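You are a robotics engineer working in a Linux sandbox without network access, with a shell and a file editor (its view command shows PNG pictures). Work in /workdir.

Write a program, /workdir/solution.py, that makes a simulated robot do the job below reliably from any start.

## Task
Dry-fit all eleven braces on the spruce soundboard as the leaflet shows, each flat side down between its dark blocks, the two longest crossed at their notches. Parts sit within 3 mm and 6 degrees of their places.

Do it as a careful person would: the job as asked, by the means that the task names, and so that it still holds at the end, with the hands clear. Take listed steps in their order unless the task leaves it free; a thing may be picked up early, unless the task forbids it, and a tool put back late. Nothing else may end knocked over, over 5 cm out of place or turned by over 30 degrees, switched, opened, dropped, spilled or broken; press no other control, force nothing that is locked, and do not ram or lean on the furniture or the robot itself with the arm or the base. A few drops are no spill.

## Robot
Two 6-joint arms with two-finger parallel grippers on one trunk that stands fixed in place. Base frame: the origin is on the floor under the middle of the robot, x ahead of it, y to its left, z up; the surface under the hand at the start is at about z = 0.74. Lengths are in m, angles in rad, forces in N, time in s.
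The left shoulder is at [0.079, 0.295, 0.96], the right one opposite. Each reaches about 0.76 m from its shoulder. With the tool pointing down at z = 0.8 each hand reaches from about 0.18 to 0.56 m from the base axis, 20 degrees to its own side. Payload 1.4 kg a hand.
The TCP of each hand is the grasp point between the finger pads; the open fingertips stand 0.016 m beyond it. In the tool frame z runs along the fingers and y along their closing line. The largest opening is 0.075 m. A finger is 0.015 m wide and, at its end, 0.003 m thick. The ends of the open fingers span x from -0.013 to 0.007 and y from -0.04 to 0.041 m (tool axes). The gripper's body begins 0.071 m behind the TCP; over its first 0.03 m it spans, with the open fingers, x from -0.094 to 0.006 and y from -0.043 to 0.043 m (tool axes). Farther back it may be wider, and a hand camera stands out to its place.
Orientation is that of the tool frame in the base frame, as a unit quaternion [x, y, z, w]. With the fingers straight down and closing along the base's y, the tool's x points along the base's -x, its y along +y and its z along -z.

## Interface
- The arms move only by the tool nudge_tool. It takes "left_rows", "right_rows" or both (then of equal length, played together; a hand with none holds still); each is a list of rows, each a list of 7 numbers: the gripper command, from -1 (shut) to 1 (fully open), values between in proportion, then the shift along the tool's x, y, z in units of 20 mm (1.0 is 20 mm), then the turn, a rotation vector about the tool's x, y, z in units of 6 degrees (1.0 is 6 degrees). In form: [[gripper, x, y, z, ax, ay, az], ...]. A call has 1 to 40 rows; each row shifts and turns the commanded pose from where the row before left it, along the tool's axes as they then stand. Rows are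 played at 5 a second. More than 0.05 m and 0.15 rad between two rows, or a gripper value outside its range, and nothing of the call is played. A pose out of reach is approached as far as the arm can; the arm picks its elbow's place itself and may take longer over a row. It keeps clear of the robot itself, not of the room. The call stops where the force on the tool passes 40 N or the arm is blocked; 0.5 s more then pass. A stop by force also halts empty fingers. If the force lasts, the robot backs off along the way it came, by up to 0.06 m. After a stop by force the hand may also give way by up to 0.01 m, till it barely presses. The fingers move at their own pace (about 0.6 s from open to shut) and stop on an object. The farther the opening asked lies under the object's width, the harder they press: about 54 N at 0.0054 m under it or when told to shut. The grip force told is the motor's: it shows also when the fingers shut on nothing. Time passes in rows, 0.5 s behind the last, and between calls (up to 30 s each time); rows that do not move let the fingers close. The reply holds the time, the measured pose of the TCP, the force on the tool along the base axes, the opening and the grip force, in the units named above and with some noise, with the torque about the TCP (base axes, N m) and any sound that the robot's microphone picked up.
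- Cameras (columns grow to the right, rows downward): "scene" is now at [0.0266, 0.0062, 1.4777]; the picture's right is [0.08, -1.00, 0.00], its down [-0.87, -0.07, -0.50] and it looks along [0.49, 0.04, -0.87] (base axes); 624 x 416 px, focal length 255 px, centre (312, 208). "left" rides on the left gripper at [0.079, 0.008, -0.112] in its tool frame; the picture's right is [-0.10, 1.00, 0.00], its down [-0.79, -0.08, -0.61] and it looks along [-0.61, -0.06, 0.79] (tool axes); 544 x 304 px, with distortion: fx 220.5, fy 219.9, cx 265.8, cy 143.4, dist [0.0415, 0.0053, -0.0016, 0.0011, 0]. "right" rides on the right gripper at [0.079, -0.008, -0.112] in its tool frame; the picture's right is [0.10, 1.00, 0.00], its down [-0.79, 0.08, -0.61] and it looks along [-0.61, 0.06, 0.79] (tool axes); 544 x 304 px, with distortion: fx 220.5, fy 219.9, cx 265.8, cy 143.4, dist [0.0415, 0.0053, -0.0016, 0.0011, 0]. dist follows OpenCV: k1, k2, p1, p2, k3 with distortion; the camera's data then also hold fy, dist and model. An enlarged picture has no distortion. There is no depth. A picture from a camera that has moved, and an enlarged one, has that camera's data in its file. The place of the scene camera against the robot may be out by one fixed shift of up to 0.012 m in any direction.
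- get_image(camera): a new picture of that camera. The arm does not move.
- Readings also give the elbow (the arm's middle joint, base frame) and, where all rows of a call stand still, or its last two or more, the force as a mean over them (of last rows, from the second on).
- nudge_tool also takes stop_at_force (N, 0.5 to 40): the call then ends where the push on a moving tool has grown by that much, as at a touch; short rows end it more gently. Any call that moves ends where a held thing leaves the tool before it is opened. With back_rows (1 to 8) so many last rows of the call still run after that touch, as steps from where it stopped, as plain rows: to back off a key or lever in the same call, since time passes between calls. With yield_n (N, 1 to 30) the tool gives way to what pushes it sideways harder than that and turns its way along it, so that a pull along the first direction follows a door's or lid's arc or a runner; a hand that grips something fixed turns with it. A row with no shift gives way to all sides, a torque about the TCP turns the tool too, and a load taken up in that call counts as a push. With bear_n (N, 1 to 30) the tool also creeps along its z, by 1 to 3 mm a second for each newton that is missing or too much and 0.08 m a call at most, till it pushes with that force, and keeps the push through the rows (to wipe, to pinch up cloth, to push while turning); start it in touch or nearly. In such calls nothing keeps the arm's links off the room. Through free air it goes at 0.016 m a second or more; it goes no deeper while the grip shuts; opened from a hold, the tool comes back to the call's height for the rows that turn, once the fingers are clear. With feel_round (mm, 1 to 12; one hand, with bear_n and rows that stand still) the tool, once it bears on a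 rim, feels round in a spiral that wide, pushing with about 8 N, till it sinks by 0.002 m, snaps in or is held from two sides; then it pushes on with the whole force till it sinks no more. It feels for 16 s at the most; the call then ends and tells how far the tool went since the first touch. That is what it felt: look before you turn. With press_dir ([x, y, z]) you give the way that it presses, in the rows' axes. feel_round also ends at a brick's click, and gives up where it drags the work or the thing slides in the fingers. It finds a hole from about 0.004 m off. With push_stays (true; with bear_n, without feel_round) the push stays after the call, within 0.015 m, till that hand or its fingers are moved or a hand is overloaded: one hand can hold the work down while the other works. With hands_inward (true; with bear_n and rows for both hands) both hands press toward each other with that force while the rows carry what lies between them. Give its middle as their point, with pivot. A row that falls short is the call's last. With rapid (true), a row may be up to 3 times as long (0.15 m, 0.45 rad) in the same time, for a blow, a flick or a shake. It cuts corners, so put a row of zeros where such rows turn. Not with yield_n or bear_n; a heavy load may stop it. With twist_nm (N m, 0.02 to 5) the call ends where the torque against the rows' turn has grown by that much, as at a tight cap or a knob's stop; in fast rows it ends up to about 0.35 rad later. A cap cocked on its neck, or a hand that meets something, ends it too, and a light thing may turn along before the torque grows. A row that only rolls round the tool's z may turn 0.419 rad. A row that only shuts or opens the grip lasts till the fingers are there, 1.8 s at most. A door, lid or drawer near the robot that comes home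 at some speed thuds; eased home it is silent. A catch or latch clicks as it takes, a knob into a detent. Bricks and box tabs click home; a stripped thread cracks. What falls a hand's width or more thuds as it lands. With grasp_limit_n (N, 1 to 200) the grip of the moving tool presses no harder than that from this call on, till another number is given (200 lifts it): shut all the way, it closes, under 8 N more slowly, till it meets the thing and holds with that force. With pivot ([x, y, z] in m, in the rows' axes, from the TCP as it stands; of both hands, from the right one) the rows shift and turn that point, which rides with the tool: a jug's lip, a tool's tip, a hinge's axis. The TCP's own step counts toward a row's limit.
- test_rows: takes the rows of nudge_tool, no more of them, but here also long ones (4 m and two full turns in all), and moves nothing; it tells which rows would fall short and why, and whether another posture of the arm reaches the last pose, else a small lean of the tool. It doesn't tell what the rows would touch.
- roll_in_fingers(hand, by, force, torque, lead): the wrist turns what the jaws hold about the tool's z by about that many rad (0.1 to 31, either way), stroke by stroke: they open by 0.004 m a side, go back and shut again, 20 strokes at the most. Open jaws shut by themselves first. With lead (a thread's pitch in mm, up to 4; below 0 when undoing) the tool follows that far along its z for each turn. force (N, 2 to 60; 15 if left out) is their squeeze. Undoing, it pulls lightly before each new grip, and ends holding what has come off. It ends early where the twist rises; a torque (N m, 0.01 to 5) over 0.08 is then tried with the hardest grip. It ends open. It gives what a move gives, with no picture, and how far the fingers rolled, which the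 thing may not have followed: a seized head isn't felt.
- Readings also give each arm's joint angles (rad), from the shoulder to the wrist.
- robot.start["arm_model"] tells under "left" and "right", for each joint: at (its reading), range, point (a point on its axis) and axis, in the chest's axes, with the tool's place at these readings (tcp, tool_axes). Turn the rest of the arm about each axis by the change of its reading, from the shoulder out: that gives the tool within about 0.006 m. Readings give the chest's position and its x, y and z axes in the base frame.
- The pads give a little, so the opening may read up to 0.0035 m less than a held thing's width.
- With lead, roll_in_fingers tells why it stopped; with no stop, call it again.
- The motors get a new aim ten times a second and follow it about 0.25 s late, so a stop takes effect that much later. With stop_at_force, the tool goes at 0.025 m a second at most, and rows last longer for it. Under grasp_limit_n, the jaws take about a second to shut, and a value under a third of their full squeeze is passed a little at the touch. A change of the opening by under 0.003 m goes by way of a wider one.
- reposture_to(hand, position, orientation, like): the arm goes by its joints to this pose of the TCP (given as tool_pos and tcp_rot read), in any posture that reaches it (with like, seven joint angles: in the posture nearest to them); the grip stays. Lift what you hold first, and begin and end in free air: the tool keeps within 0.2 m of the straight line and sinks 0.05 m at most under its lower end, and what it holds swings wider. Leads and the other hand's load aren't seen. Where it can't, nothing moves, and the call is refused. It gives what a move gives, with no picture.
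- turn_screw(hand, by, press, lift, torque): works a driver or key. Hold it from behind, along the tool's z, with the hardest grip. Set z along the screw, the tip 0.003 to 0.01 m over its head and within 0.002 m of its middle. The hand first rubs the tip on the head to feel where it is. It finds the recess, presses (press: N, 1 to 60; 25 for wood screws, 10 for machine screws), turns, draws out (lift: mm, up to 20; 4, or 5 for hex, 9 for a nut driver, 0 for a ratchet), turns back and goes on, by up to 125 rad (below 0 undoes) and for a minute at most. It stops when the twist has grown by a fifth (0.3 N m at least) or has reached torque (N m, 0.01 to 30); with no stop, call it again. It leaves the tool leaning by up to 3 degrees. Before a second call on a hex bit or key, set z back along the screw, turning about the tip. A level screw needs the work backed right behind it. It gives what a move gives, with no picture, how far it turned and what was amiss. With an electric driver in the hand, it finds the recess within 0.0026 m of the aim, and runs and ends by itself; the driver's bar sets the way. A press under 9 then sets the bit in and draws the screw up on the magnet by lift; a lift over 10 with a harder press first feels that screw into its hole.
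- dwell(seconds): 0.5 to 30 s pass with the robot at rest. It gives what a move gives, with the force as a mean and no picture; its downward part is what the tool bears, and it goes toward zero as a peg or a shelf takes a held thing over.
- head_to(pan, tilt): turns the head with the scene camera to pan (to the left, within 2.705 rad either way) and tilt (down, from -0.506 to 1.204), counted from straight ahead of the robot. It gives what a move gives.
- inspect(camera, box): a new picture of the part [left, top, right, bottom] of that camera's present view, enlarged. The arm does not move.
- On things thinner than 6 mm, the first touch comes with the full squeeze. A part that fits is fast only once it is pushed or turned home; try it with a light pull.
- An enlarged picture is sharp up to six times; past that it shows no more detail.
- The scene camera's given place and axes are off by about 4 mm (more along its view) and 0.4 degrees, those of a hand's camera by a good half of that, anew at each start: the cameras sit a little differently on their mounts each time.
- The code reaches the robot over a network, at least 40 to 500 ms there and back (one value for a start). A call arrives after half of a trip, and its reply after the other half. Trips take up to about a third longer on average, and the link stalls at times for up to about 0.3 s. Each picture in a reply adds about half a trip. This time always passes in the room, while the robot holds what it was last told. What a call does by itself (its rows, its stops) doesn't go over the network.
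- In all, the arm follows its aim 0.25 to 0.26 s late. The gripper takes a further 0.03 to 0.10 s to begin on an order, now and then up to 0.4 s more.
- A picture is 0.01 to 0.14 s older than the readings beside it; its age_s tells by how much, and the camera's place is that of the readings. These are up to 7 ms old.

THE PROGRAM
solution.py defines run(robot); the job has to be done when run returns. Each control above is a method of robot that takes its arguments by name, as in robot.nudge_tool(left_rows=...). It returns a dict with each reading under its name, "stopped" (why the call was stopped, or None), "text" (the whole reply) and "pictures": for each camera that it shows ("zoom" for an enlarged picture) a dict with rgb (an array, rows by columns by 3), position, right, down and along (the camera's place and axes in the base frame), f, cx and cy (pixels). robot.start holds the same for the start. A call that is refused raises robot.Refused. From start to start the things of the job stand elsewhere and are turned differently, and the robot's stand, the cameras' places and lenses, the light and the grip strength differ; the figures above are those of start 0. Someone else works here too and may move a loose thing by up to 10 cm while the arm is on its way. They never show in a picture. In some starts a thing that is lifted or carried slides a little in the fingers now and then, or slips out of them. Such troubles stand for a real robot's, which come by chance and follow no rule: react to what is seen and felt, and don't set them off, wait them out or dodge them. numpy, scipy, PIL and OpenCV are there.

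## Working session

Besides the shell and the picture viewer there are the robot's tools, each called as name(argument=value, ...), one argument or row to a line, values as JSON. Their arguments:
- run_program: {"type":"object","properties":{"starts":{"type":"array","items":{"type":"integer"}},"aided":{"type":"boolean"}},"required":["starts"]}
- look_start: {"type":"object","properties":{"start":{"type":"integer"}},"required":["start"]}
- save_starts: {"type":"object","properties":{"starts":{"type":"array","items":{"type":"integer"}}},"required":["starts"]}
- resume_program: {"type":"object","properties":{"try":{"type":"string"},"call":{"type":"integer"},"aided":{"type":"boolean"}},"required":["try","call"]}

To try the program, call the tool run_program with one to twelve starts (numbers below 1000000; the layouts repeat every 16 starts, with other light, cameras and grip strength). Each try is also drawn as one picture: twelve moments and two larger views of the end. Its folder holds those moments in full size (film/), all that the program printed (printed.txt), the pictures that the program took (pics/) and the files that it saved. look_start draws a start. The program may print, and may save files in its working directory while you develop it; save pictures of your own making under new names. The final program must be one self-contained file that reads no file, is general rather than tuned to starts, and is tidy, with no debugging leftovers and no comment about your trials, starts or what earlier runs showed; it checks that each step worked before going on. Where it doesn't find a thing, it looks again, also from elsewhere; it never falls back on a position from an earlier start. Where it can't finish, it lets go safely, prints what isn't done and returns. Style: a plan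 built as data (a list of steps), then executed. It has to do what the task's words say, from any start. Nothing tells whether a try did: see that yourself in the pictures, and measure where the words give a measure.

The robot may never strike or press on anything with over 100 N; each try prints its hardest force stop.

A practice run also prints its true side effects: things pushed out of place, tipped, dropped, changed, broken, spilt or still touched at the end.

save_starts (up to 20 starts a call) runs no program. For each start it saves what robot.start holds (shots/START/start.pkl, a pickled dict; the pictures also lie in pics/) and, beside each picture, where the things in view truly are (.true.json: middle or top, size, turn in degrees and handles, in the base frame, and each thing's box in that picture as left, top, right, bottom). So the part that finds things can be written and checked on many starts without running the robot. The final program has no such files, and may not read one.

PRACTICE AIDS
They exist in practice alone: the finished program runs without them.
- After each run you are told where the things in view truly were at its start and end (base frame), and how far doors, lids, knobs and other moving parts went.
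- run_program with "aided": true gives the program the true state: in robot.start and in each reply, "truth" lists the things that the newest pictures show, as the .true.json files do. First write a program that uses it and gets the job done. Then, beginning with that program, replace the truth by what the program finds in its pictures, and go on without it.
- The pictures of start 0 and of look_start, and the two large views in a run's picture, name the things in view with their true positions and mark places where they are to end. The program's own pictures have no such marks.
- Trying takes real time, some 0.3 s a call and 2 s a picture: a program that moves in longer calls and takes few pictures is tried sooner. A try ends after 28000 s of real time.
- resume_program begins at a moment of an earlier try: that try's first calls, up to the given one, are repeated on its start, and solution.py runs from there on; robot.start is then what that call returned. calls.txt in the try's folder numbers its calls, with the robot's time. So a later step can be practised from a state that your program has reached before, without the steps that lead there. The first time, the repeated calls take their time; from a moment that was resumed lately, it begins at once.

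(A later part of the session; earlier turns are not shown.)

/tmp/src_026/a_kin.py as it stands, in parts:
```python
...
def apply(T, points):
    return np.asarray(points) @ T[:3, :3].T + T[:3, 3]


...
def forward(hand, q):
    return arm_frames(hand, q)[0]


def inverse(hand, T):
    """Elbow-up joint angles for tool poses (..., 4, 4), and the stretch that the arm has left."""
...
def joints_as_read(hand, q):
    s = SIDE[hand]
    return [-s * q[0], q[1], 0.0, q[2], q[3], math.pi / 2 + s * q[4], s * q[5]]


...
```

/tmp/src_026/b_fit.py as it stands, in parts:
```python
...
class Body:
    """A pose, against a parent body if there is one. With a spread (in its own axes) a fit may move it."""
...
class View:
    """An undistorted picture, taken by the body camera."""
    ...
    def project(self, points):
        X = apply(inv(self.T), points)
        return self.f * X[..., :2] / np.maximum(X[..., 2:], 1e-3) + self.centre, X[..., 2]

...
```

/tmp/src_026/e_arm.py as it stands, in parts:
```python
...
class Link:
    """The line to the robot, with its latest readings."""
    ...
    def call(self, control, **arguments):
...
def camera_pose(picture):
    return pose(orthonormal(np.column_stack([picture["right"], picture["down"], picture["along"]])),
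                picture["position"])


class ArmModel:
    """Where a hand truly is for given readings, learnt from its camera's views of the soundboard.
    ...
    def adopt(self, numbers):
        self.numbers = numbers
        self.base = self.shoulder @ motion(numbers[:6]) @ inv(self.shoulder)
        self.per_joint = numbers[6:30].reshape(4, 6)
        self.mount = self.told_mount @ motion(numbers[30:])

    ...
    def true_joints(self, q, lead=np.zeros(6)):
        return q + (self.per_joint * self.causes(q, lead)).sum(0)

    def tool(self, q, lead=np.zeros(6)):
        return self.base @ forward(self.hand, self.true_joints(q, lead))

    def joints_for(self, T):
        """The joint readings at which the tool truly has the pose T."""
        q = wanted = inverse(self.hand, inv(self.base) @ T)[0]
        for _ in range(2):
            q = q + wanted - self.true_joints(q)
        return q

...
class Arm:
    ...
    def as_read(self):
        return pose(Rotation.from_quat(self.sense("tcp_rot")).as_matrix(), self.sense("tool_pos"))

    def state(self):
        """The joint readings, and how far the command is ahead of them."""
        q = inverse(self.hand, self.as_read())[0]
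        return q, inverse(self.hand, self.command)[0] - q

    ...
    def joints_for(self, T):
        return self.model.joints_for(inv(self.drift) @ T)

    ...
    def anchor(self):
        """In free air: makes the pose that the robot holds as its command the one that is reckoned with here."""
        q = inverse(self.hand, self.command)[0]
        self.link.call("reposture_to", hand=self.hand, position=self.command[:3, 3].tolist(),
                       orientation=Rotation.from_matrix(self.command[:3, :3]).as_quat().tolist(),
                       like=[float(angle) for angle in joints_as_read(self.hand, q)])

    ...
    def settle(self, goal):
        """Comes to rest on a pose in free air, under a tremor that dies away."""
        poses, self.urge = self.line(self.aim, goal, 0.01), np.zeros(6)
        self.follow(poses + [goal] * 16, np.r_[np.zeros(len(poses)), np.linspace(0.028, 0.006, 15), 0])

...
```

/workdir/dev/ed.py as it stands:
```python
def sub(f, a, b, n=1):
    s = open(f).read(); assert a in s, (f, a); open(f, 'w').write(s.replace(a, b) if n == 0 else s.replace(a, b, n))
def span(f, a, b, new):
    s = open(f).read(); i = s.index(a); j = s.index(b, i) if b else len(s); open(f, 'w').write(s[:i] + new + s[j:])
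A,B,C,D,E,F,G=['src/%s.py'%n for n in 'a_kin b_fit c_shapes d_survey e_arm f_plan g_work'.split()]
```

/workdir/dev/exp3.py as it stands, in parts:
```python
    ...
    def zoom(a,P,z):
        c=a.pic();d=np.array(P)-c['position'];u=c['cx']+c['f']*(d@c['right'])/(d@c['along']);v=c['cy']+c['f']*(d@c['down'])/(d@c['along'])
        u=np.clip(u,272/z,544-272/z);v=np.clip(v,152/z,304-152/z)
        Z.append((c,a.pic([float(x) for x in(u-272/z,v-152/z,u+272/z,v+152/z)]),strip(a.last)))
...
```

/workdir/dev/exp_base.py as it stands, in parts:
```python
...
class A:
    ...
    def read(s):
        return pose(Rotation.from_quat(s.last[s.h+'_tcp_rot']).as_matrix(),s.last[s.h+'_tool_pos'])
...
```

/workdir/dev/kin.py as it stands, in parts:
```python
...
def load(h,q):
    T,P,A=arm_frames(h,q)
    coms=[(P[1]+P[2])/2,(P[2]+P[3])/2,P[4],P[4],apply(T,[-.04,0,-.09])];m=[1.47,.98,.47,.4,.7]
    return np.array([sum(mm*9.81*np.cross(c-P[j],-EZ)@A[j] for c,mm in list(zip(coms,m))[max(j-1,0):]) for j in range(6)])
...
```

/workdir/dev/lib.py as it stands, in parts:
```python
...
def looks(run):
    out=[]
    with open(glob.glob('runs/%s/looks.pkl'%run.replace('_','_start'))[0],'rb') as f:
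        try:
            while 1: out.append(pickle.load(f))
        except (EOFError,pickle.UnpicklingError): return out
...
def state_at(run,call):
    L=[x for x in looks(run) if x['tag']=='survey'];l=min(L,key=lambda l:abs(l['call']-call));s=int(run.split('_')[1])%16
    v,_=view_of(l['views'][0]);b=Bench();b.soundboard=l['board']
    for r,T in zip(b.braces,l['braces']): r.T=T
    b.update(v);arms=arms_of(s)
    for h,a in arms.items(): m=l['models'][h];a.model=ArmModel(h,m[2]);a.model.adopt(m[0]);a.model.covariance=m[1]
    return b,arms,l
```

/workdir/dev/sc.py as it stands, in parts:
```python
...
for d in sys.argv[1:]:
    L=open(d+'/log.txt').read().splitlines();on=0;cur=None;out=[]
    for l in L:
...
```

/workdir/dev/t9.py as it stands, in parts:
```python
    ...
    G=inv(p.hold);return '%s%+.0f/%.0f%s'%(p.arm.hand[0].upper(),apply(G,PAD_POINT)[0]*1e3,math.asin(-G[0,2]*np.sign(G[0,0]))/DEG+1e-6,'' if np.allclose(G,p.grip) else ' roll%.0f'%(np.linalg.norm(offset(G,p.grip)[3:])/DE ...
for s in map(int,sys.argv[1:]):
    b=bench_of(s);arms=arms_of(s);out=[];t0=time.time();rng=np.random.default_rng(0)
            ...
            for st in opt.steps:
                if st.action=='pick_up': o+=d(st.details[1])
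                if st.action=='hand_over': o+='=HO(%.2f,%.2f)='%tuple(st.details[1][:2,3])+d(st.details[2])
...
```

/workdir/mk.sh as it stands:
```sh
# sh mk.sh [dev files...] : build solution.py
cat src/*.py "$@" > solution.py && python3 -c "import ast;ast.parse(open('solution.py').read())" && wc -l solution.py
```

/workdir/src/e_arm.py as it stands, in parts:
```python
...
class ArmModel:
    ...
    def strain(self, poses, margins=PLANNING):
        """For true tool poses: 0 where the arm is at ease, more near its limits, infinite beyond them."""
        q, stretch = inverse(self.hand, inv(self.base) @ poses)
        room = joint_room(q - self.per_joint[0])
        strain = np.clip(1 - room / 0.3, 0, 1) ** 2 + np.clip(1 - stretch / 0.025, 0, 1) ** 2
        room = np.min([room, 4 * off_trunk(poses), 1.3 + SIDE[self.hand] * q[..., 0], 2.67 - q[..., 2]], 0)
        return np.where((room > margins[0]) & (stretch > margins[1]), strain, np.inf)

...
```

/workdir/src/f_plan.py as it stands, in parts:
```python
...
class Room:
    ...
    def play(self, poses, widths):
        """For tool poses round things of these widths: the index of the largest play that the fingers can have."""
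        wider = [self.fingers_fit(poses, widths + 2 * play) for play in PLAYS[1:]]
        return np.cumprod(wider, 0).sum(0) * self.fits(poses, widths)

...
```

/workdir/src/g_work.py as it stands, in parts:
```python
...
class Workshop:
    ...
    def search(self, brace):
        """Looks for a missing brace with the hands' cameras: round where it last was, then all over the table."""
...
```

```bash
cd /workdir && sed -n 84,153p src/a_kin.py; cat src/*.py > solution.py; cat >> solution.py <<'E'

def run(robot):
    np.set_printoptions(precision=3, suppress=True, linewidth=200)
    link = Link.__new__(Link); link.robot = robot; link.readings = dict(robot.start)
    link.first_pictures = link.call('get_image', camera='right')['pictures']
    arm = Arm(link, 'right')
    def show(tag):
        link.call('dwell', seconds=1.5)
        p = robot.inspect(camera='right', box=[0, 0, 544, 304])['pictures']['zoom']
        im = np.asarray(p['rgb']).astype(float)
        row = im[20, 150:330]; w = (row[:, 0] - row[:, 2] > 70)
        r = link.call('dwell', seconds=0.5)
        print(tag, np.array(r['right_joint angles']), np.array(joints_as_read('right', arm.state()[0])), r['right_tool_pos'], r['right_elbow'], 'col %.1f' % (150 + np.flatnonzero(w).mean() if w.any() else -1))
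    show('rest'); show('rest')
    arm.command = arm.as_read()
    arm.anchor(); print(link.readings['text'][-300:]); show('anchored')
    arm.settle(arm.aim); show('settled')
E
```

```text
    return u @ vt


def unit(v):
    return v / np.maximum(np.linalg.norm(v, axis=-1, keepdims=True), 1e-12)


def tool_turn(heading, pitch=0.0, roll=0.0):
    """Fingers down, the camera looking toward heading; pitch swings the tips that way."""
    return rot(heading * EZ) @ rot(roll * EX) @ rot(-pitch * EY) @ np.diag([-1.0, 1.0, -1.0])


# ---------------------------------------------------------------- kinematics

SHOULDER_AT = np.array([0.06, 0.30, 0.96])
SHOULDER_OUT, UPPER_ARM, FOREARM, WRIST_DROP = 0.02, 0.264, (0.245, 0.06), 0.074
WRIST_IN_TOOL = np.array([-0.044, 0.0, -0.1663])
JOINT_LOW = np.array([-2.58, -1.535, 0.035, -1.535, -1.535, -2.059])
JOINT_HIGH = np.array([2.58, 2.059, 3.054, 1.535, 1.535, 2.059])
FULL_STRETCH = UPPER_ARM + math.hypot(*FOREARM)


def arm_frames(hand, q):
    """Tool pose, and a point on and the direction of each joint's axis."""
    R, p = np.eye(3), SHOULDER_AT * [1, SIDE[hand], 1]
    links = ((EZ, (SHOULDER_OUT, 0, 0)), (EY, (0, 0, UPPER_ARM)), (EY, (FOREARM[0], 0, FOREARM[1])),
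             (EY, (0, 0, -WRIST_DROP)), (EX, (0, 0, 0)), (EZ, WRIST_IN_TOOL))
    points, axes = [], []
    for (axis, link), angle in zip(links, q - np.array([0, 0, 1, 1, 0, 0]) * math.pi / 2):
        points.append(p)
        axes.append(R @ axis)
        R = R @ rot(axis * angle)
        p = p + R @ link
    return pose(R * [-1, 1, -1], p), np.array(points), np.array(axes)


def forward(hand, q):
    return arm_frames(hand, q)[0]


def inverse(hand, T):
    """Elbow-up joint angles for tool poses (..., 4, 4), and the stretch that the arm has left."""
    R = T[..., :3, :3]
    w = T[..., :3, 3] + R @ WRIST_IN_TOOL - SHOULDER_AT * [1, SIDE[hand], 1]
    swing = np.arctan2(w[..., 1], w[..., 0])
    out = np.stack([np.cos(swing), np.sin(swing), 0 * swing], -1)
    across = np.stack([-np.sin(swing), np.cos(swing), 0 * swing], -1)
    x, y, z = R[..., 0], R[..., 1], R[..., 2]
    lean = np.arcsin(np.clip((z * across).sum(-1), -1, 1))
    nod = np.arctan2(-(z * out).sum(-1), -z[..., 2])
    spin = np.arctan2(-(x * across).sum(-1), (y * across).sum(-1))
    r = np.hypot(w[..., 0], w[..., 1]) - SHOULDER_OUT + WRIST_DROP * np.sin(nod)
    h = w[..., 2] + WRIST_DROP * np.cos(nod)
    d, fore = np.hypot(r, h), math.hypot(*FOREARM)
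    bend = np.arccos(np.clip((d * d - UPPER_ARM ** 2 - fore ** 2) / (2 * UPPER_ARM * fore), -1, 0.99))
    lift = np.arctan2(r, h) - np.arctan2(fore * np.sin(bend), UPPER_ARM + fore * np.cos(bend))
    elbow = bend + math.atan2(FOREARM[1], FOREARM[0])
    return np.stack([swing, lift, elbow, nod - lift - elbow + math.pi, lean, spin], -1), FULL_STRETCH - d


def joint_room(q):
    return np.minimum(q - JOINT_LOW, JOINT_HIGH - q).min(-1)


def joints_as_read(hand, q):
    s = SIDE[hand]
    return [-s * q[0], q[1], 0.0, q[2], q[3], math.pi / 2 + s * q[4], s * q[5]]


# ---------------------------------------------------------------- the robot's bulk
```

resume_program(
  try="024_start39",
  call=271,
)

```text
start 39: the program ran to its end; ended at 562 s after 15 calls; force stops 0; side effects: none; picture: runs/028_start39/film.png
truly, at the start (base frame, m): long cross brace middle [0.5, 0.342, 0.758], turned 10.0 degrees; thick shoulder bar middle [0.543, 0.399, 0.758], turned 10.0 degrees; short finger brace middle [0.378, 0.37, 0.756], turned 10.0 degrees; short tone bar middle [0.647, 0.491, 0.746], turned -57.0 degrees; long finger brace middle [0.488, 0.415, 0.753], turned 22.0 degrees; long finger brace middle [0.373, 0.418, 0.756], turned 10.0 degrees; short cross brace middle [0.483, -0.225, 0.758], turned -3.0 degrees; long tone bar middle [0.542, -0.276, 0.757], turned -3.0 degrees; short finger brace middle [0.375, -0.268, 0.756], turned -3.0 degrees; medium tone bar middle [0.391, -0.419, 0.747], turned 137.0 degrees; flat neck graft middle [0.556, -0.444, 0.744], turned 63.0 degrees; grey brace board middle [0.492, 0.39, 0.747], turned -80.0 degrees; black brace board middle [0.48, -0.273, 0.747], turned -93.0 degrees
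truly, at the end (base frame, m): long cross brace middle [0.48, 0.033, 0.768], turned -135.0 degrees; thick shoulder bar middle [0.543, 0.399, 0.758], turned 10.0 degrees; short finger brace middle [0.378, 0.37, 0.756], turned 10.0 degrees; short tone bar middle [0.647, 0.491, 0.746], turned -57.0 degrees; long finger brace middle [0.488, 0.415, 0.753], turned 22.0 degrees; long finger brace middle [0.373, 0.418, 0.756], turned 10.0 degrees; short cross brace middle [0.525, 0.039, 0.768], turned -45.0 degrees; long tone bar middle [0.542, -0.276, 0.757], turned -3.0 degrees; short finger brace middle [0.375, -0.268, 0.756], turned -3.0 degrees; medium tone bar middle [0.391, -0.419, 0.747], turned 137.0 degrees; flat neck graft middle [0.556, -0.444, 0.744], turned 63.0 degrees; black brace board middle [0.48, -0.273, 0.747], turned -93.0 degrees; blue patch lead middle [0.638, -0.699, 0.743]; blue jack plug middle [0.76, -0.677, 0.747], turned 90.0 degrees; blue jack plug middle [0.76, -0.723, 0.747], turned 90.0 degrees; grey brace board middle [0.492, 0.39, 0.747], turned -80.0 degrees
rest [-0.363  1.342  0.     0.368  1.475  1.084 -1.374] [-0.363  1.335  0.     0.382  1.467  1.082 -1.374] [0.55, -0.4433, 0.8047] [0.319, -0.3977, 1.0202] col 230.5
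rest [-0.363  1.34   0.     0.368  1.475  1.084 -1.374] [-0.363  1.333  0.     0.386  1.466  1.082 -1.374] [0.5499, -0.4432, 0.8048] [0.319, -0.3977, 1.0202] col 230.0
0.01, 0.0, 0.02]
right_finger_gap: 0.0749
right_grasp_force: 0.0
right_joint angles: [-0.365, 1.346, 0.0, 0.356, 1.484, 1.084, -1.372]
right_elbow: [0.3189, -0.3991, 1.0189]
chest position: [0.0, -0.0, 0.96]
chest axes: [[1.0, 0.0, 0.0], [0.0, 1.0, 0.0], [0.0, 0.0, 1.0]]
head pan, tilt: [0.0, 0.998]
anchored [-0.363  1.363  0.     0.351  1.497  1.084 -1.372] [-0.363  1.348  0.     0.382  1.482  1.083 -1.372] [0.5449, -0.4418, 0.7988] [0.3201, -0.399, 1.0138] col 214.0
settled [-0.363  1.367  0.     0.335  1.503  1.082 -1.374] [-0.362  1.345  0.     0.382  1.479  1.081 -1.374] [0.5467, -0.4416, 0.8006] [0.32, -0.399, 1.0128] col 218.0
```

```bash
cd /workdir && python3 - <<'E'
exec(open('dev/lib.py').read())
np.set_printoptions(precision=3)
b,arms,_=state_at('024_39',266);a=arms['right']
print(a.model.numbers.reshape(6,6))
for l in looks('024_39'):
  if l['call'] in (277,302,327,350):
    A=l['arms']['right'][0];print(l['call'],A[:3,3],a.model.joints_for(A),inverse('right',inv(a.model.base)@A),[a.model.joints_for(d['prior']@inv(a.model.mount)) for d in l['views'][1:2]])
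q=np.array([-0.363,1.335,0.382,1.467,math.pi/2-1.082,1.374]);print(forward('right',q)[:3,3],a.model.tool(q)[:3,3],a.model.true_joints(q))
E
```

```text
[[-0.022  0.01  -0.001  0.005 -0.009  0.002]
 [ 0.002 -0.005 -0.009 -0.059 -0.03   0.05 ]
 [ 0.     0.001 -0.     0.005  0.01   0.   ]
 [-0.004 -0.    -0.001 -0.002 -0.001 -0.001]
 [ 0.    -0.    -0.     0.001  0.001  0.004]
 [ 0.003 -0.     0.003 -0.002  0.001 -0.001]]
277 [ 0.544 -0.444  0.804] [-0.365  1.33   0.392  1.464  0.489  1.375] (array([-0.363,  1.339,  0.382,  1.404,  0.456,  1.426]), np.float64(0.001098418115008326)) [array([-0.488,  0.732,  1.574,  0.263,  0.181,  0.007])]
302 [ 0.548 -0.446  0.811] [-0.365  1.316  0.392  1.454  0.484  1.381] (array([-0.363,  1.324,  0.382,  1.394,  0.451,  1.432]), np.float64(0.0010985266278401573)) [array([-0.167,  0.706,  1.618,  0.212, -0.016, -0.44 ])]
327 [ 0.541 -0.442  0.798] [-0.361  1.333  0.409  1.46   0.479  1.376] (array([-0.359,  1.341,  0.399,  1.4  ,  0.446,  1.427]), np.float64(0.0016194217044114279)) [array([-0.225,  0.728,  1.548,  0.358,  0.189, -0.112])]
350 [ 0.548 -0.439  0.812] [-0.406  1.27   0.513  1.395  0.651  1.417] (array([-0.404,  1.278,  0.503,  1.335,  0.618,  1.468]), np.float64(0.004436238375084112)) [array([-0.234,  0.675,  1.65 ,  0.306,  0.178,  0.035])]
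[ 0.55  -0.443  0.805] [ 0.545 -0.442  0.804] [-0.361  1.343  0.372  1.407  0.456  1.425]
```

```bash
cd /workdir && ls runs/027_start39/pics | head -30; python3 - <<'E'
import cv2,glob,numpy as np,json
f=sorted(glob.glob('runs/027_start39/pics/*zoom.png'))
f=f[:4]+f[-3:-1]
for x in f: 
    j=json.load(open(x[:-3]+'json'));print({k:j[k] for k in j if k in('position','age_s','along')})
I=[cv2.imread(x) for x in f]
cv2.imwrite('dev/a.png',np.vstack([np.hstack(I[:3]),np.hstack(I[3:])]))
E
```

```text
313_zoom.json
313_zoom.png
315_zoom.json
315_zoom.png
317_zoom.json
317_zoom.png
319_zoom.json
319_zoom.png
321_zoom.json
321_zoom.png
323_zoom.json
323_zoom.png
328_zoom.json
328_zoom.png
332_zoom.json
332_zoom.png
336_zoom.json
336_zoom.png
340_zoom.json
340_zoom.png
{'position': [0.4997, -0.5551, 0.8613], 'along': [0.356, 0.8364, -0.4166], 'age_s': 0.026}
{'position': [0.5038, -0.5562, 0.8701], 'along': [0.368, 0.832, -0.4152], 'age_s': 0.035}
{'position': [0.502, -0.5558, 0.8674], 'along': [0.3634, 0.8337, -0.4158], 'age_s': 0.043}
{'position': [0.502, -0.5558, 0.8674], 'along': [0.3633, 0.8338, -0.4158], 'age_s': 0.041}
{'position': [0.4977, -0.553, 0.8843], 'along': [0.4339, 0.8001, -0.4141], 'age_s': 0.035}
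{'position': [0.4971, -0.5508, 0.882], 'along': [0.4313, 0.8009, -0.4153], 'age_s': 0.043}
```

View /workdir/dev/a.png

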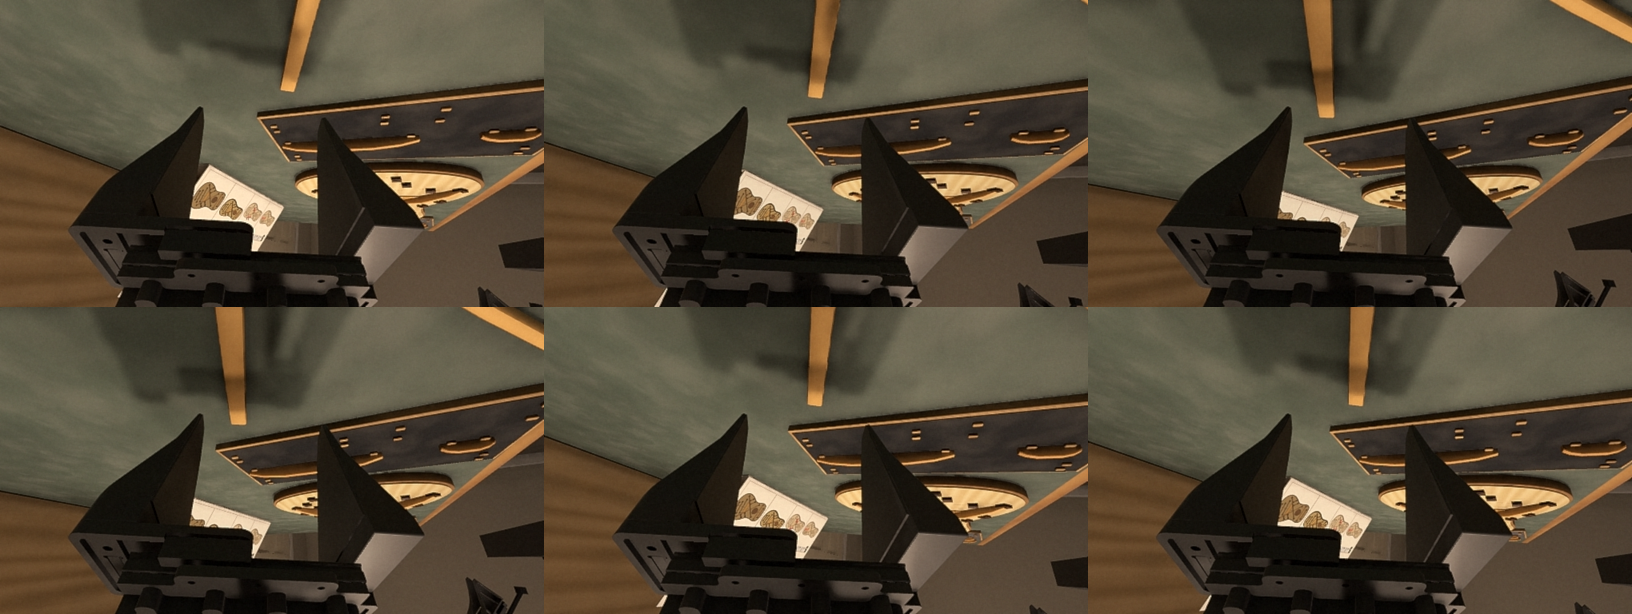

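```bash
cd /workdir && python3 - <<'E'
exec(open('dev/lib.py').read())
np.set_printoptions(precision=3)
b,arms,_=state_at('024_39',266);a=arms['right']
for f in sorted(glob.glob('runs/027_start39/pics/*zoom.png')):
    j=json.load(open(f[:-3]+'json'));j['rgb']=cv2.imread(f)[...,::-1]
    R=camera_pose(j)@inv(a.model.told_mount);q=inverse('right',R)[0]
    print(f[-12:],'read',R[:3,3],q,'nod %.3f'%(q[1:4].sum()-math.pi),'stretch %.1f'%(inverse('right',R)[1]*1e3))
E
cat runs/027_start39/calls.txt | tail -32 | head -12
```

```text
313_zoom.png read [ 0.547 -0.442  0.798] [-0.363  1.349  0.382  1.473  0.487  1.373] nod 0.062 stretch 0.8
315_zoom.png read [ 0.553 -0.444  0.807] [-0.362  1.33   0.382  1.46   0.487  1.372] nod 0.030 stretch 0.7
317_zoom.png read [ 0.551 -0.444  0.804] [-0.362  1.336  0.382  1.466  0.487  1.373] nod 0.042 stretch 0.9
319_zoom.png read [ 0.551 -0.444  0.804] [-0.362  1.336  0.382  1.466  0.487  1.373] nod 0.042 stretch 0.9
321_zoom.png read [ 0.551 -0.444  0.805] [-0.362  1.336  0.382  1.466  0.487  1.373] nod 0.042 stretch 0.9
323_zoom.png read [ 0.55  -0.443  0.805] [-0.362  1.336  0.382  1.466  0.487  1.373] nod 0.042 stretch 0.9
328_zoom.png read [ 0.549 -0.443  0.8  ] [-0.361  1.344  0.382  1.465  0.481  1.369] nod 0.049 stretch 1.3
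332_zoom.png read [ 0.557 -0.446  0.822] [-0.359  1.058  0.859  1.12   0.475  1.34 ] nod -0.104 stretch 24.5
336_zoom.png read [ 0.555 -0.443  0.819] [-0.355  1.068  0.849  1.131  0.475  1.332] nod -0.094 stretch 23.7
340_zoom.png read [ 0.549 -0.441  0.805] [-0.356  1.099  0.843  1.146  0.475  1.334] nod -0.054 stretch 23.3
268 537.0 s nudge_tool
269 537.0 s inspect
270 538.2 s dwell
271 544.1 s nudge_tool
272 544.2 s inspect
273 545.4 s dwell
274 545.4 s inspect
275 546.6 s dwell
276 546.7 s inspect
277 547.8 s dwell
278 547.9 s inspect
279 549.0 s dwell
```

```bash
cd /workdir && cat > dev/t41.py <<'E'
exec(open('dev/lib.py').read())
rows=[]
for r in sorted(glob.glob('runs/02[346]_start*')):
    run=r.split('/')[1].replace('start','');log={}
    for s in open(r+'/log.txt'):
        w=s.split()
        if len(w)>3 and w[2] in('examine','inhand','UNSURE'): log[int(w[0])]=s
    for l in looks(run):
        if l['tag']=='survey':
            M={}
            for h,m in l['models'].items(): M[h]=ArmModel(h,m[2]);M[h].adopt(m[0])
        elif l['tag'] in('examine','inhand') and l['call'] in log:
            d=l['views'][-1 if l['tag']=='examine' else 0]
            h=min(HANDS,key=lambda h:np.linalg.norm(l['arms'][h][0][:3,3]-d['T'][:3,3]))
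            if np.linalg.norm(l['arms'][h][0][:3,3]-d['T'][:3,3])>.15: continue
            m=M[h];A=d['prior']@inv(m.mount);q=m.joints_for(A);st=inverse(h,forward(h,q))[1]*1e3
            hits=np.mean(np.abs(d['S'][0][3])<1) if len(d['S']) and len(d['S'][0][3]) else -1
            rows.append((st,run,l['call'],l['tag'],h,log[l['call']].split()[3].count('w'),np.round(np.linalg.norm((d['T']-d['prior'])[:3,3])*1e3,1),round(hits,2),np.round(m.numbers[:3]*1e3),np.round(q[3],2)))
rows.sort(key=lambda r:r[0])
for r in rows[:48]: print('%.1f'%r[0],*r[1:])
print('w with stretch>10:',[(round(r[0]),r[1],r[2]) for r in rows[48:] if r[5]],len(rows))
E
python3 dev/t41.py
```

```text
1.2 023_24 132 inhand left 0 0.1 0.89 [ 2.  9.  1.] 1.53
1.3 026_59 382 examine right 0 0.9 1.0 [-6. -5. -0.] 0.97
1.3 026_43 385 examine right 0 0.2 0.99 [ 2. -5.  1.] 0.99
1.3 023_27 378 examine right 1 0.6 0.96 [-8. -8. -0.] 0.97
1.3 023_24 187 inhand right 0 0.1 0.9 [ 1.  7.  1.] 1.41
1.3 024_42 543 examine left 0 0.1 0.77 [ 7. -7. -1.] 1.33
1.4 024_40 194 inhand right 1 0.0 0.81 [-6. -7.  1.] 1.4
1.4 023_33 174 examine left 0 0.1 1.0 [-6.  2.  0.] 0.98
1.4 024_85 646 examine left 0 0.3 0.93 [10.  1. -1.] 0.75
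1.4 026_65 175 examine left 0 0.2 0.98 [-8. -2.  0.] 0.98
1.5 026_18 131 inhand left 0 0.2 0.81 [12. -1. -2.] 1.49
1.5 026_50 132 inhand left 1 0.1 0.89 [ 2.  1. -3.] 1.49
1.7 026_133 590 examine left 0 0.2 1.0 [ 9.  7. -1.] 0.85
1.8 026_117 552 examine left 0 0.6 0.98 [  2. -10.  -1.] 0.85
1.9 026_133 809 inhand right 0 0.0 0.69 [  9.  11.   1.] 0.77
1.9 024_101 978 inhand right 0 0.0 0.6 [ 1.  9.  1.] 0.76
1.9 023_24 138 inhand left 0 0.0 0.83 [ 2.  9.  1.] 1.42
1.9 023_51 267 inhand left 0 0.0 0.64 [-27.   2.  -6.] 1.08
2.2 024_40 134 inhand left 0 0.1 0.84 [-2. -5.  1.] 1.5
2.4 024_85 830 inhand right 0 0.0 0.7 [ 12.   4.   1.] 0.77
2.5 024_85 285 examine right 0 0.3 0.95 [ 12.   4.   1.] 1.23
2.6 023_34 131 inhand left 0 0.2 0.9 [ 5.  6. -2.] 1.47
2.6 024_39 302 examine right 2 0.1 0.03 [-22.  10.  -1.] 1.44
2.7 026_55 174 examine left 0 0.0 1.0 [13.  3. -2.] 0.87
2.9 024_40 149 inhand left 0 0.1 0.62 [-2. -5.  1.] 1.36
3.0 024_39 175 examine left 0 0.2 1.0 [-5.  2. -1.] 0.86
3.0 023_24 145 inhand left 0 0.1 0.85 [ 2.  9.  1.] 1.36
3.1 024_40 209 inhand right 0 0.1 0.72 [-6. -7.  1.] 1.24
3.1 026_65 580 inhand left 0 0.0 0.93 [-8. -2.  0.] 1.38
3.3 024_42 239 inhand right 1 0.4 0.97 [15. -2. -2.] 1.43
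3.5 026_49 173 examine left 0 0.2 1.0 [-8.  1.  1.] 0.95
3.5 024_39 277 examine right 2 0.5 0.05 [-22.  10.  -1.] 1.43
3.8 024_85 836 inhand right 0 0.0 0.55 [ 12.   4.   1.] 0.67
3.8 024_40 142 inhand left 1 0.1 0.66 [-2. -5.  1.] 1.38
4.1 023_33 574 inhand left 0 0.0 1.0 [-6.  2.  0.] 1.37
4.1 023_24 202 inhand right 0 0.1 0.94 [ 1.  7.  1.] 1.22
4.1 023_23 174 examine left 0 0.2 1.0 [ 4. -5. -1.] 0.85
4.2 024_42 188 inhand right 1 0.0 0.92 [15. -2. -2.] 1.41
4.3 024_101 564 examine left 0 0.7 0.92 [ 3.  5. -1.] 0.67
4.3 024_39 327 examine right 2 0.9 0.07 [-22.  10.  -1.] 1.43
4.3 024_39 924 inhand right 1 0.1 0.7 [-22.  10.  -1.] 0.83
4.5 023_27 437 examine right 0 0.2 0.92 [-8. -8. -0.] 1.26
4.5 024_60 224 inhand right 0 0.0 0.98 [ 0.  6. -3.] 1.39
4.5 026_76 228 inhand right 0 0.1 0.97 [-5.  3. -2.] 1.39
4.7 026_49 575 inhand left 0 0.0 1.0 [-8.  1.  1.] 1.36
4.9 026_133 815 inhand right 0 0.0 0.73 [  9.  11.   1.] 0.66
4.9 026_49 581 inhand left 0 0.0 1.0 [-8.  1.  1.] 1.3
5.0 026_55 271 examine right 2 2.0 0.62 [-1. 11.  2.] 1.42
w with stretch>10: [(5, '024_101', 986), (5, '023_23', 933), (5, '023_23', 278), (6, '026_55', 831), (6, '023_44', 338), (6, '024_39', 350), (7, '023_23', 941), (7, '024_42', 247), (7, '026_47', 601), (8, '023_23', 301), (8, '026_55', 839), (11, '023_22', 556), (14, '024_101', 836), (15, '023_22', 735), (16, '023_44', 715), (16, '024_85', 674), (17, '023_33', 526), (17, '024_101', 503), (17, '024_32', 509), (18, '023_34', 262), (18, '023_22', 513), (19, '026_76', 236), (19, '026_49', 337), (19, '023_51', 550), (20, '024_67', 681), (20, '023_69', 578), (20, '023_23', 809), (20, '026_43', 299), (21, '026_55', 706), (22, '023_44', 346), (23, '023_22', 631), (23, '024_25', 254), (25, '024_67', 776), (26, '023_23', 624), (28, '023_35', 322),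 (30, '023_27', 838), (31, '024_29', 830), (31, '024_42', 507), (34, '026_49', 473), (34, '024_101', 121), (35, '026_117', 122), (35, '024_85', 121), (35, '023_69', 233), (36, '024_32', 204), (38, '024_85', 421), (38, '024_101', 325), (38, '023_69', 388), (39, '023_23', 119), (39, '026_59', 658), (39, '023_51', 848), (40, '023_69', 999), (40, '024_39', 121), (41, '026_55', 612), (41, '023_24', 120), (41, '023_51', 122), (41, '024_67', 123), (43, '023_69', 333), (44, '026_59', 346), (44, '024_67', 834), (44, '024_101', 340), (46, '026_43', 713), (49, '024_40', 696), (50, '026_50', 343), (53, '026_65', 749), (56, '023_44', 3701), (59, '023_33', 750), (59, '023_34', 750), (61, '023_44', 120), (61, '026_76', 122), (63, '023_35', 569), (66, '023_44', 985), (69, '024_85', 149), (74, '023_35', 452), (75, '024_30', 121), (81, '024_29', 779), (85, '024_39', 406), (86, '024_29', 122), (87, '026_76', 655), (89, '026_47', 533), (89, '023_69', 895), (94, '023_22', 122), (94, '026_38', 119), (106, '024_29', 279), (148, '023_24', 1014), (176, '024_25', 359), (189, '024_29', 609), (196, '024_29', 704), (198, '024_32', 176), (229, '024_67', 219), (248, '023_27', 891)] 2047
```

```bash
cd /workdir && cat > solution.py <<'E'
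import numpy as np, cv2
def run(robot):
    print(robot.start['text'][:700])
    for i in range(22):
        r = robot.get_image(camera='right'); p = r['pictures']['right']
        im = np.asarray(p['rgb']).astype(float)
        row = im[20, 150:330]; w = (row[:, 0] - row[:, 2] > 70)
        print(r.get('time'), r.get('right_joint angles'), p['position'], p['right'], 'col %.1f' % (150 + np.flatnonzero(w).mean() if w.any() else -1))
E
```

```text
(no output)
```

resume_program(
  try="024_start39",
  call=271,
)

```text
start 39: the program ran to its end; ended at 547 s after 22 calls; force stops 0; side effects: none; picture: runs/029_start39/film.png
truly, at the start (base frame, m): long cross brace middle [0.5, 0.342, 0.758], turned 10.0 degrees; thick shoulder bar middle [0.543, 0.399, 0.758], turned 10.0 degrees; short finger brace middle [0.378, 0.37, 0.756], turned 10.0 degrees; short tone bar middle [0.647, 0.491, 0.746], turned -57.0 degrees; long finger brace middle [0.488, 0.415, 0.753], turned 22.0 degrees; long finger brace middle [0.373, 0.418, 0.756], turned 10.0 degrees; short cross brace middle [0.483, -0.225, 0.758], turned -3.0 degrees; long tone bar middle [0.542, -0.276, 0.757], turned -3.0 degrees; short finger brace middle [0.375, -0.268, 0.756], turned -3.0 degrees; medium tone bar middle [0.391, -0.419, 0.747], turned 137.0 degrees; flat neck graft middle [0.556, -0.444, 0.744], turned 63.0 degrees; grey brace board middle [0.492, 0.39, 0.747], turned -80.0 degrees; black brace board middle [0.48, -0.273, 0.747], turned -93.0 degrees
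truly, at the end (base frame, m): long cross brace middle [0.48, 0.033, 0.768], turned -135.0 degrees; thick shoulder bar middle [0.543, 0.399, 0.758], turned 10.0 degrees; short finger brace middle [0.378, 0.37, 0.756], turned 10.0 degrees; short tone bar middle [0.647, 0.491, 0.746], turned -57.0 degrees; long finger brace middle [0.488, 0.415, 0.753], turned 22.0 degrees; long finger brace middle [0.373, 0.418, 0.756], turned 10.0 degrees; short cross brace middle [0.525, 0.039, 0.768], turned -45.0 degrees; long tone bar middle [0.542, -0.276, 0.757], turned -3.0 degrees; short finger brace middle [0.375, -0.268, 0.756], turned -3.0 degrees; medium tone bar middle [0.391, -0.419, 0.747], turned 137.0 degrees; flat neck graft middle [0.556, -0.444, 0.744], turned 63.0 degrees; black brace board middle [0.48, -0.273, 0.747], turned -93.0 degrees; blue patch lead middle [0.638, -0.699, 0.743]; blue jack plug middle [0.76, -0.677, 0.747], turned 90.0 degrees; blue jack plug middle [0.76, -0.723, 0.747], turned 90.0 degrees; grey brace board middle [0.492, 0.39, 0.747], turned -80.0 degrees
time: 544.1
left_tool_pos: [0.188, 0.5666, 0.9437]
left_tcp_rot: [0.105, 0.911, -0.106, 0.384]
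left_ft_force: [0.5, 0.6, 0.2]
left_ft_torque: [0.0, 0.05, 0.02]
left_finger_gap: 0.0299
left_grasp_force: 0.0
left_joint angles: [-1.424, 0.239, 0.0, 1.794, 1.354, 0.78, -1.758]
left_elbow: [0.0718, 0.382, 1.2159]
right_tool_pos: [0.5481, -0.4428, 0.802]
right_tcp_rot: [-0.464, 0.852, 0.176, 0.167]
right_ft_force: [3.6, -1.3, -1.1]
right_ft_torque: [0.01, 0.05, -0.05]
right_finger_gap: 0.0749
right_grasp_force: 0.1
right_joint angles: [-0.363, 1.349, 0.0, 0.365, 1.48, 1.084, -1.374]
right_elbow: [0.3201, -0.3981, 1.018]
right joints allow a turn about the tool's z of: [0.0, -0.524]
chest position:
None None [ 0.4997 -0.5551  0.8613] [-0.8943  0.4342  0.1078] col 301.5
None None [ 0.4984 -0.5546  0.8575] [-0.8928  0.4342  0.1201] col 301.5
None None [ 0.4984 -0.5544  0.8596] [-0.8933  0.434   0.1176] col 304.5
None None [ 0.5009 -0.5555  0.865 ] [-0.8952  0.4346  0.0982] col 307.5
None None [ 0.5023 -0.556   0.8661] [-0.8961  0.4351  0.0879] col 308.0
None None [ 0.5026 -0.5561  0.8655] [-0.8961  0.4349  0.0889] col 302.0
None None [ 0.5026 -0.5561  0.8654] [-0.896   0.4349  0.0892] col 296.0
None None [ 0.5026 -0.5561  0.8655] [-0.8961  0.435   0.0887] col 290.0
None None [ 0.5029 -0.5556  0.8664] [-0.8963  0.4348  0.0868] col 283.0
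None None [ 0.5036 -0.5562  0.8702] [-0.897   0.4353  0.0768] col 280.0
None None [ 0.5033 -0.5562  0.869 ] [-0.8967  0.4352  0.0806] col 271.0
None None [ 0.5033 -0.5562  0.8689] [-0.8966  0.4352  0.081 ] col 263.0
None None [ 0.5033 -0.5562  0.8689] [-0.8966  0.4352  0.081 ] col 256.0
None None [ 0.5033 -0.5562  0.8689] [-0.8966  0.4352  0.081 ] col 248.5
None None [ 0.5033 -0.5562  0.8689] [-0.8966  0.4352  0.0811] col 240.5
None None [ 0.5026 -0.5558  0.8679] [-0.8963  0.4351  0.0858] col 232.0
None None [ 0.5022 -0.5556  0.8674] [-0.896   0.435   0.0883] col 229.0
None None [ 0.5022 -0.5556  0.8674] [-0.896   0.435   0.0883] col 229.0
None None [ 0.5022 -0.5556  0.8674] [-0.8961  0.435   0.0884] col 229.0
None None [ 0.5022 -0.5556  0.8674] [-0.8961  0.435   0.0884] col 229.0
None None [ 0.5022 -0.5556  0.8674] [-0.8961  0.435   0.0884] col 229.0
None None [ 0.5022 -0.5556  0.8674] [-0.8961  0.435   0.0884] col 229.0
```

```bash
cd /workdir && cat src/*.py > solution.py; cat >> solution.py <<'E'

def run(robot):
    import pickle
    link = Link.__new__(Link); link.robot = robot; link.readings = dict(robot.start)
    link.first_pictures = link.call('get_image', camera='right')['pictures']
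    arm = Arm(link, 'right'); out = []
    def show(tag):
        p = robot.inspect(camera='right', box=[0, 0, 544, 304])['pictures']['zoom']
        out.append((tag, dict(p), arm.state()))
    link.call('dwell', seconds=3)
    q0 = np.array([-0.363, 1.335, 0.382, 1.467, 0.489, 1.374]) + [0, -0.05, 0, 0, 0, 0]
    arm.command = arm.as_read(); arm.anchor()
    for e in (0.9, 0.6, 0.5, 0.45, 0.41, 0.382, 0.45, 0.6, 1.3, 0.382, 0.6, 1.3, 0.5):
        q = q0 + (e - 0.382) * np.array([0, -0.49, 1, -0.51, 0, 0]); q[3] -= (e - 0.24) ** 2 * 0.25
        try: arm.play(np.linspace(inverse('right', arm.command)[0], q, 8)[1:])
        except Setback as x: print(e, x)
        show('%.2f a' % e); link.call('dwell', seconds=3); show('%.2f b' % e)
    pickle.dump(out, open('x.pkl', 'wb'))
E
cat > dev/t42.py <<'E'
exec(open('dev/lib.py').read())
np.set_printoptions(precision=3)
b,arms,_=state_at('024_39',266);a=arms['right'];T=b.braces[2].T
for tag,p,(q,lead) in pickle.load(open(sys.argv[1]+'/x.pkl','rb')):
    R=camera_pose(p)@inv(a.model.told_mount);q,st=inverse('right',R)
    v=View(p,Body(a.model.tool(q,lead)@a.model.mount));px=v.project(apply(T,NECK_GRAFT.middles*[1,1,2]))[0];px=px[np.argsort(px[:,1])]
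    row=v.rgb[20,150:380];w=row[:,0]-row[:,2]>60
    print(tag,q,'st %.1f'%(st*1e3),'err px %.1f'%(150+np.flatnonzero(w).mean()-np.interp(20,px[:,1],px[:,0])))
E
```

```text
(no output)
```

resume_program(
  try="024_start39",
  call=271,
)

```text
start 39: the program ran to its end; ended at 626 s after 55 calls; force stops 0; side effects: none; picture: runs/030_start39/film.png
truly, at the start (base frame, m): long cross brace middle [0.5, 0.342, 0.758], turned 10.0 degrees; thick shoulder bar middle [0.543, 0.399, 0.758], turned 10.0 degrees; short finger brace middle [0.378, 0.37, 0.756], turned 10.0 degrees; short tone bar middle [0.647, 0.491, 0.746], turned -57.0 degrees; long finger brace middle [0.488, 0.415, 0.753], turned 22.0 degrees; long finger brace middle [0.373, 0.418, 0.756], turned 10.0 degrees; short cross brace middle [0.483, -0.225, 0.758], turned -3.0 degrees; long tone bar middle [0.542, -0.276, 0.757], turned -3.0 degrees; short finger brace middle [0.375, -0.268, 0.756], turned -3.0 degrees; medium tone bar middle [0.391, -0.419, 0.747], turned 137.0 degrees; flat neck graft middle [0.556, -0.444, 0.744], turned 63.0 degrees; grey brace board middle [0.492, 0.39, 0.747], turned -80.0 degrees; black brace board middle [0.48, -0.273, 0.747], turned -93.0 degrees
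truly, at the end (base frame, m): long cross brace middle [0.48, 0.033, 0.768], turned -135.0 degrees; thick shoulder bar middle [0.543, 0.399, 0.758], turned 10.0 degrees; short finger brace middle [0.378, 0.37, 0.756], turned 10.0 degrees; short tone bar middle [0.647, 0.491, 0.746], turned -57.0 degrees; long finger brace middle [0.488, 0.415, 0.753], turned 22.0 degrees; long finger brace middle [0.373, 0.418, 0.756], turned 10.0 degrees; short cross brace middle [0.525, 0.039, 0.768], turned -45.0 degrees; long tone bar middle [0.542, -0.276, 0.757], turned -3.0 degrees; short finger brace middle [0.375, -0.268, 0.756], turned -3.0 degrees; medium tone bar middle [0.391, -0.419, 0.747], turned 137.0 degrees; flat neck graft middle [0.556, -0.444, 0.744], turned 63.0 degrees; black brace board middle [0.48, -0.273, 0.747], turned -93.0 degrees; blue patch lead middle [0.638, -0.699, 0.743]; blue jack plug middle [0.76, -0.677, 0.747], turned 90.0 degrees; blue jack plug middle [0.76, -0.723, 0.747], turned 90.0 degrees; grey brace board middle [0.492, 0.39, 0.747], turned -80.0 degrees
0.9 stopped in row 7 (right hand): the arm was blocked; the commanded pose is now the measured one
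```

```bash
cd /workdir && python3 dev/t42.py runs/030_start39
```

```text
0.90 a [-0.365  1.009  0.939  1.054  0.486  1.374] st 31.2 err px -124.7
0.90 b [-0.365  1.01   0.928  1.054  0.486  1.374] st 30.2 err px 0.8
0.60 a [-0.364  1.222  0.508  1.375  0.486  1.374] st 4.6 err px 13.0
0.60 b [-0.364  1.229  0.495  1.382  0.487  1.374] st 4.2 err px -5.6
0.50 a [-0.362  1.31   0.382  1.474  0.486  1.372] st 0.7 err px 7.8
0.50 b [-0.364  1.315  0.382  1.47   0.487  1.373] st 0.8 err px -20.1
0.45 a [-0.363  1.297  0.403  1.452  0.487  1.372] st 1.7 err px -29.1
0.45 b [-0.363  1.285  0.382  1.452  0.487  1.371] st 0.1 err px -11.2
0.41 a [-0.363  1.285  0.382  1.452  0.487  1.372] st 0.1 err px -11.1
0.41 b [-0.363  1.286  0.382  1.452  0.487  1.372] st 0.0 err px -11.0
0.38 a [-0.363  1.286  0.382  1.453  0.487  1.372] st 0.1 err px -11.9
0.38 b [-0.363  1.291  0.382  1.459  0.487  1.372] st 0.1 err px -13.4
0.45 a [-0.363  1.276  0.382  1.447  0.487  1.371] st -0.1 err px -25.2
0.45 b [-0.363  1.274  0.382  1.45   0.487  1.371] st 0.1 err px 5.5
0.60 a [-0.363  1.257  0.497  1.404  0.487  1.376] st 4.2 err px -12.2
0.60 b [-0.362  1.256  0.498  1.402  0.487  1.376] st 4.3 err px -11.9
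1.30 a [-0.363  0.878  1.287  0.745  0.487  1.379] st 69.1 err px -70.0
1.30 b [-0.363  0.877  1.29   0.744  0.486  1.379] st 69.4 err px 0.8
0.38 a [-0.363  1.32   0.382  1.481  0.488  1.374] st 0.3 err px 63.9
0.38 b [-0.362  1.324  0.382  1.476  0.488  1.373] st 0.1 err px -20.3
0.60 a [-0.363  1.222  0.517  1.36   0.487  1.375] st 4.9 err px -58.0
0.60 b [-0.363  1.21   0.53   1.358  0.487  1.376] st 5.4 err px -7.5
1.30 a [-0.364  0.879  1.285  0.751  0.487  1.379] st 68.8 err px -79.3
1.30 b [-0.364  0.878  1.287  0.751  0.486  1.379] st 69.1 err px -0.2
0.50 a [-0.363  1.311  0.392  1.469  0.487  1.375] st 1.5 err px 52.0
0.50 b [-0.363  1.32   0.382  1.469  0.487  1.375] st 1.1 err px -19.1
```

```bash
cd /workdir && rm -rf runs/02[789]_*/pics runs/030*/pics; sh mk.sh; python3 - <<'E'
exec(open('dev/ed.py').read())
sub('dev/t9.py',"if st.action=='pick_up': o+=d(st.details[1])","if st.action=='pick_up': p=st.details[1];o+=d(p)+S(p.arm,br.T@p.ready)\n                if st.action=='hand_over': p=st.details[2]\n                if st.action in('insert','put_down'): o+=S(p.arm,st.details[1]@inv(p.hold),'{%.0f}')")
sub('dev/t9.py',"for s in map(int","def S(arm,T,f='[%.0f]'):\n    s=inverse(arm.hand,inv(arm.model.base)@T)[1]*1e3;return f%s if s<16 else ''\nfor s in map(int")
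E
cat > dev/cmp.sh <<'E'
# sh dev/cmp.sh tag : plans for all layouts into /tmp/p_tag.txt
export OMP_NUM_THREADS=1 OPENBLAS_NUM_THREADS=1
(python3 dev/t9.py 0 1 2 3 4 5 6 7 > /tmp/pa.txt & python3 dev/t9.py 8 9 10 11 12 13 14 15 > /tmp/pb.txt; wait); cat /tmp/pa.txt /tmp/pb.txt > /tmp/p_$1.txt
E
cat > dev/cmp.py <<'E'
import re,sys
A,B=(open('/tmp/p_%s.txt'%t).read().splitlines() for t in sys.argv[1:3])
for a,b in zip(A,B):
    x,y=re.split(r' (?=\d+:)',a),re.split(r' (?=\d+:)',b)
    for u,v in zip(x[1:],y[1:]):
        if u!=v or re.search(r'[\[{]\d+[\]}]',u): print(x[0].split()[0],u[:70],*(['  ->  ',v[:70]] if u!=v else []))
E
sh dev/cmp.sh a; python3 - <<'E'
exec(open('dev/ed.py').read())
sub(E,'''        strain = np.clip(1 - room / 0.3, 0, 1) ** 2 + np.clip(1 - stretch / 0.025, 0, 1) ** 2
''','''        strain = np.clip(1 - room / 0.3, 0, 1) ** 2 + np.clip(1 - stretch / 0.025, 0, 1) ** 2
        strain += 1.5 * np.clip(1 - stretch / 0.016, 0, 1) ** 2  # A nearly straight arm strays from its readings.
''')
E
sh dev/cmp.sh b; python3 dev/cmp.py a b
```

```text
2395 solution.py
0 6:L-3/37{15}
0 9:R+7/14{5}   ->   9:R+0/0>R+0/27
1 1:R+0/27>L+9/0{10}   ->   1:R+0/27>L+9/14
1 6:L+13/0=HO(0.40,-0.06)=R-19/0(5.0)   ->   6:L+13/0=HO(0.41,-0.04)=R-19/0(5.3)
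1 7:L-0/-14{14}
2 0:L+0/0{6}   ->   0:L-0/14{7}
3 5:R-12/27[15]=HO(0.54,-0.00)=L+32/48{4}(6.2)   ->   5:R-12/37=HO(0.50,0.03)=L+24/37>(6.4)R+0/27
3 7:L+0/0>R+6/44{13}
3 9:L+11/-14>R+4/48{14}
5 6:NUDGE[ 53.   0.   0.] tilt57>(22.8)NUDGE[ 53.   0.   0.] tilt55>(22.   ->   6:NUDGE[ 53.   0.   0.] tilt57>(23.1)NUDGE[ 53.   0.   0.] tilt55>(22.
5 7:L-0/44{10}   ->   7:L-3/44{11}
5 9:R+7/44{10}
6 1:L+42/48[11]
7 1:L+76/48[4](4.4)   ->   1:L+102/48[14]>(4.7)L+9/14
7 6:L-16/48 roll16[6]{4}(3.4)   ->   6:L-16/37 roll16[9]>(3.8)R-0/14
7 8:L+9/14=HO(0.52,0.08)=R-16/37(6.2)   ->   8:L+9/14=HO(0.52,0.06)=R-16/37(6.2)
8 0:L+0/0{7}
8 1:R+9/37{5}
8 9:R-4/27{4}   ->   9:R+0/0>R+0/37
9 10:L+0/0{11}
10 7:L-0/-14{6}   ->   7:L-0/44{13}
11 4:R+0/27 roll24[7](4.3)   ->   4:R-10/27 roll24[8](4.7)
11 5:R-8/37[14]
15 7:L-9/-14{15}
```

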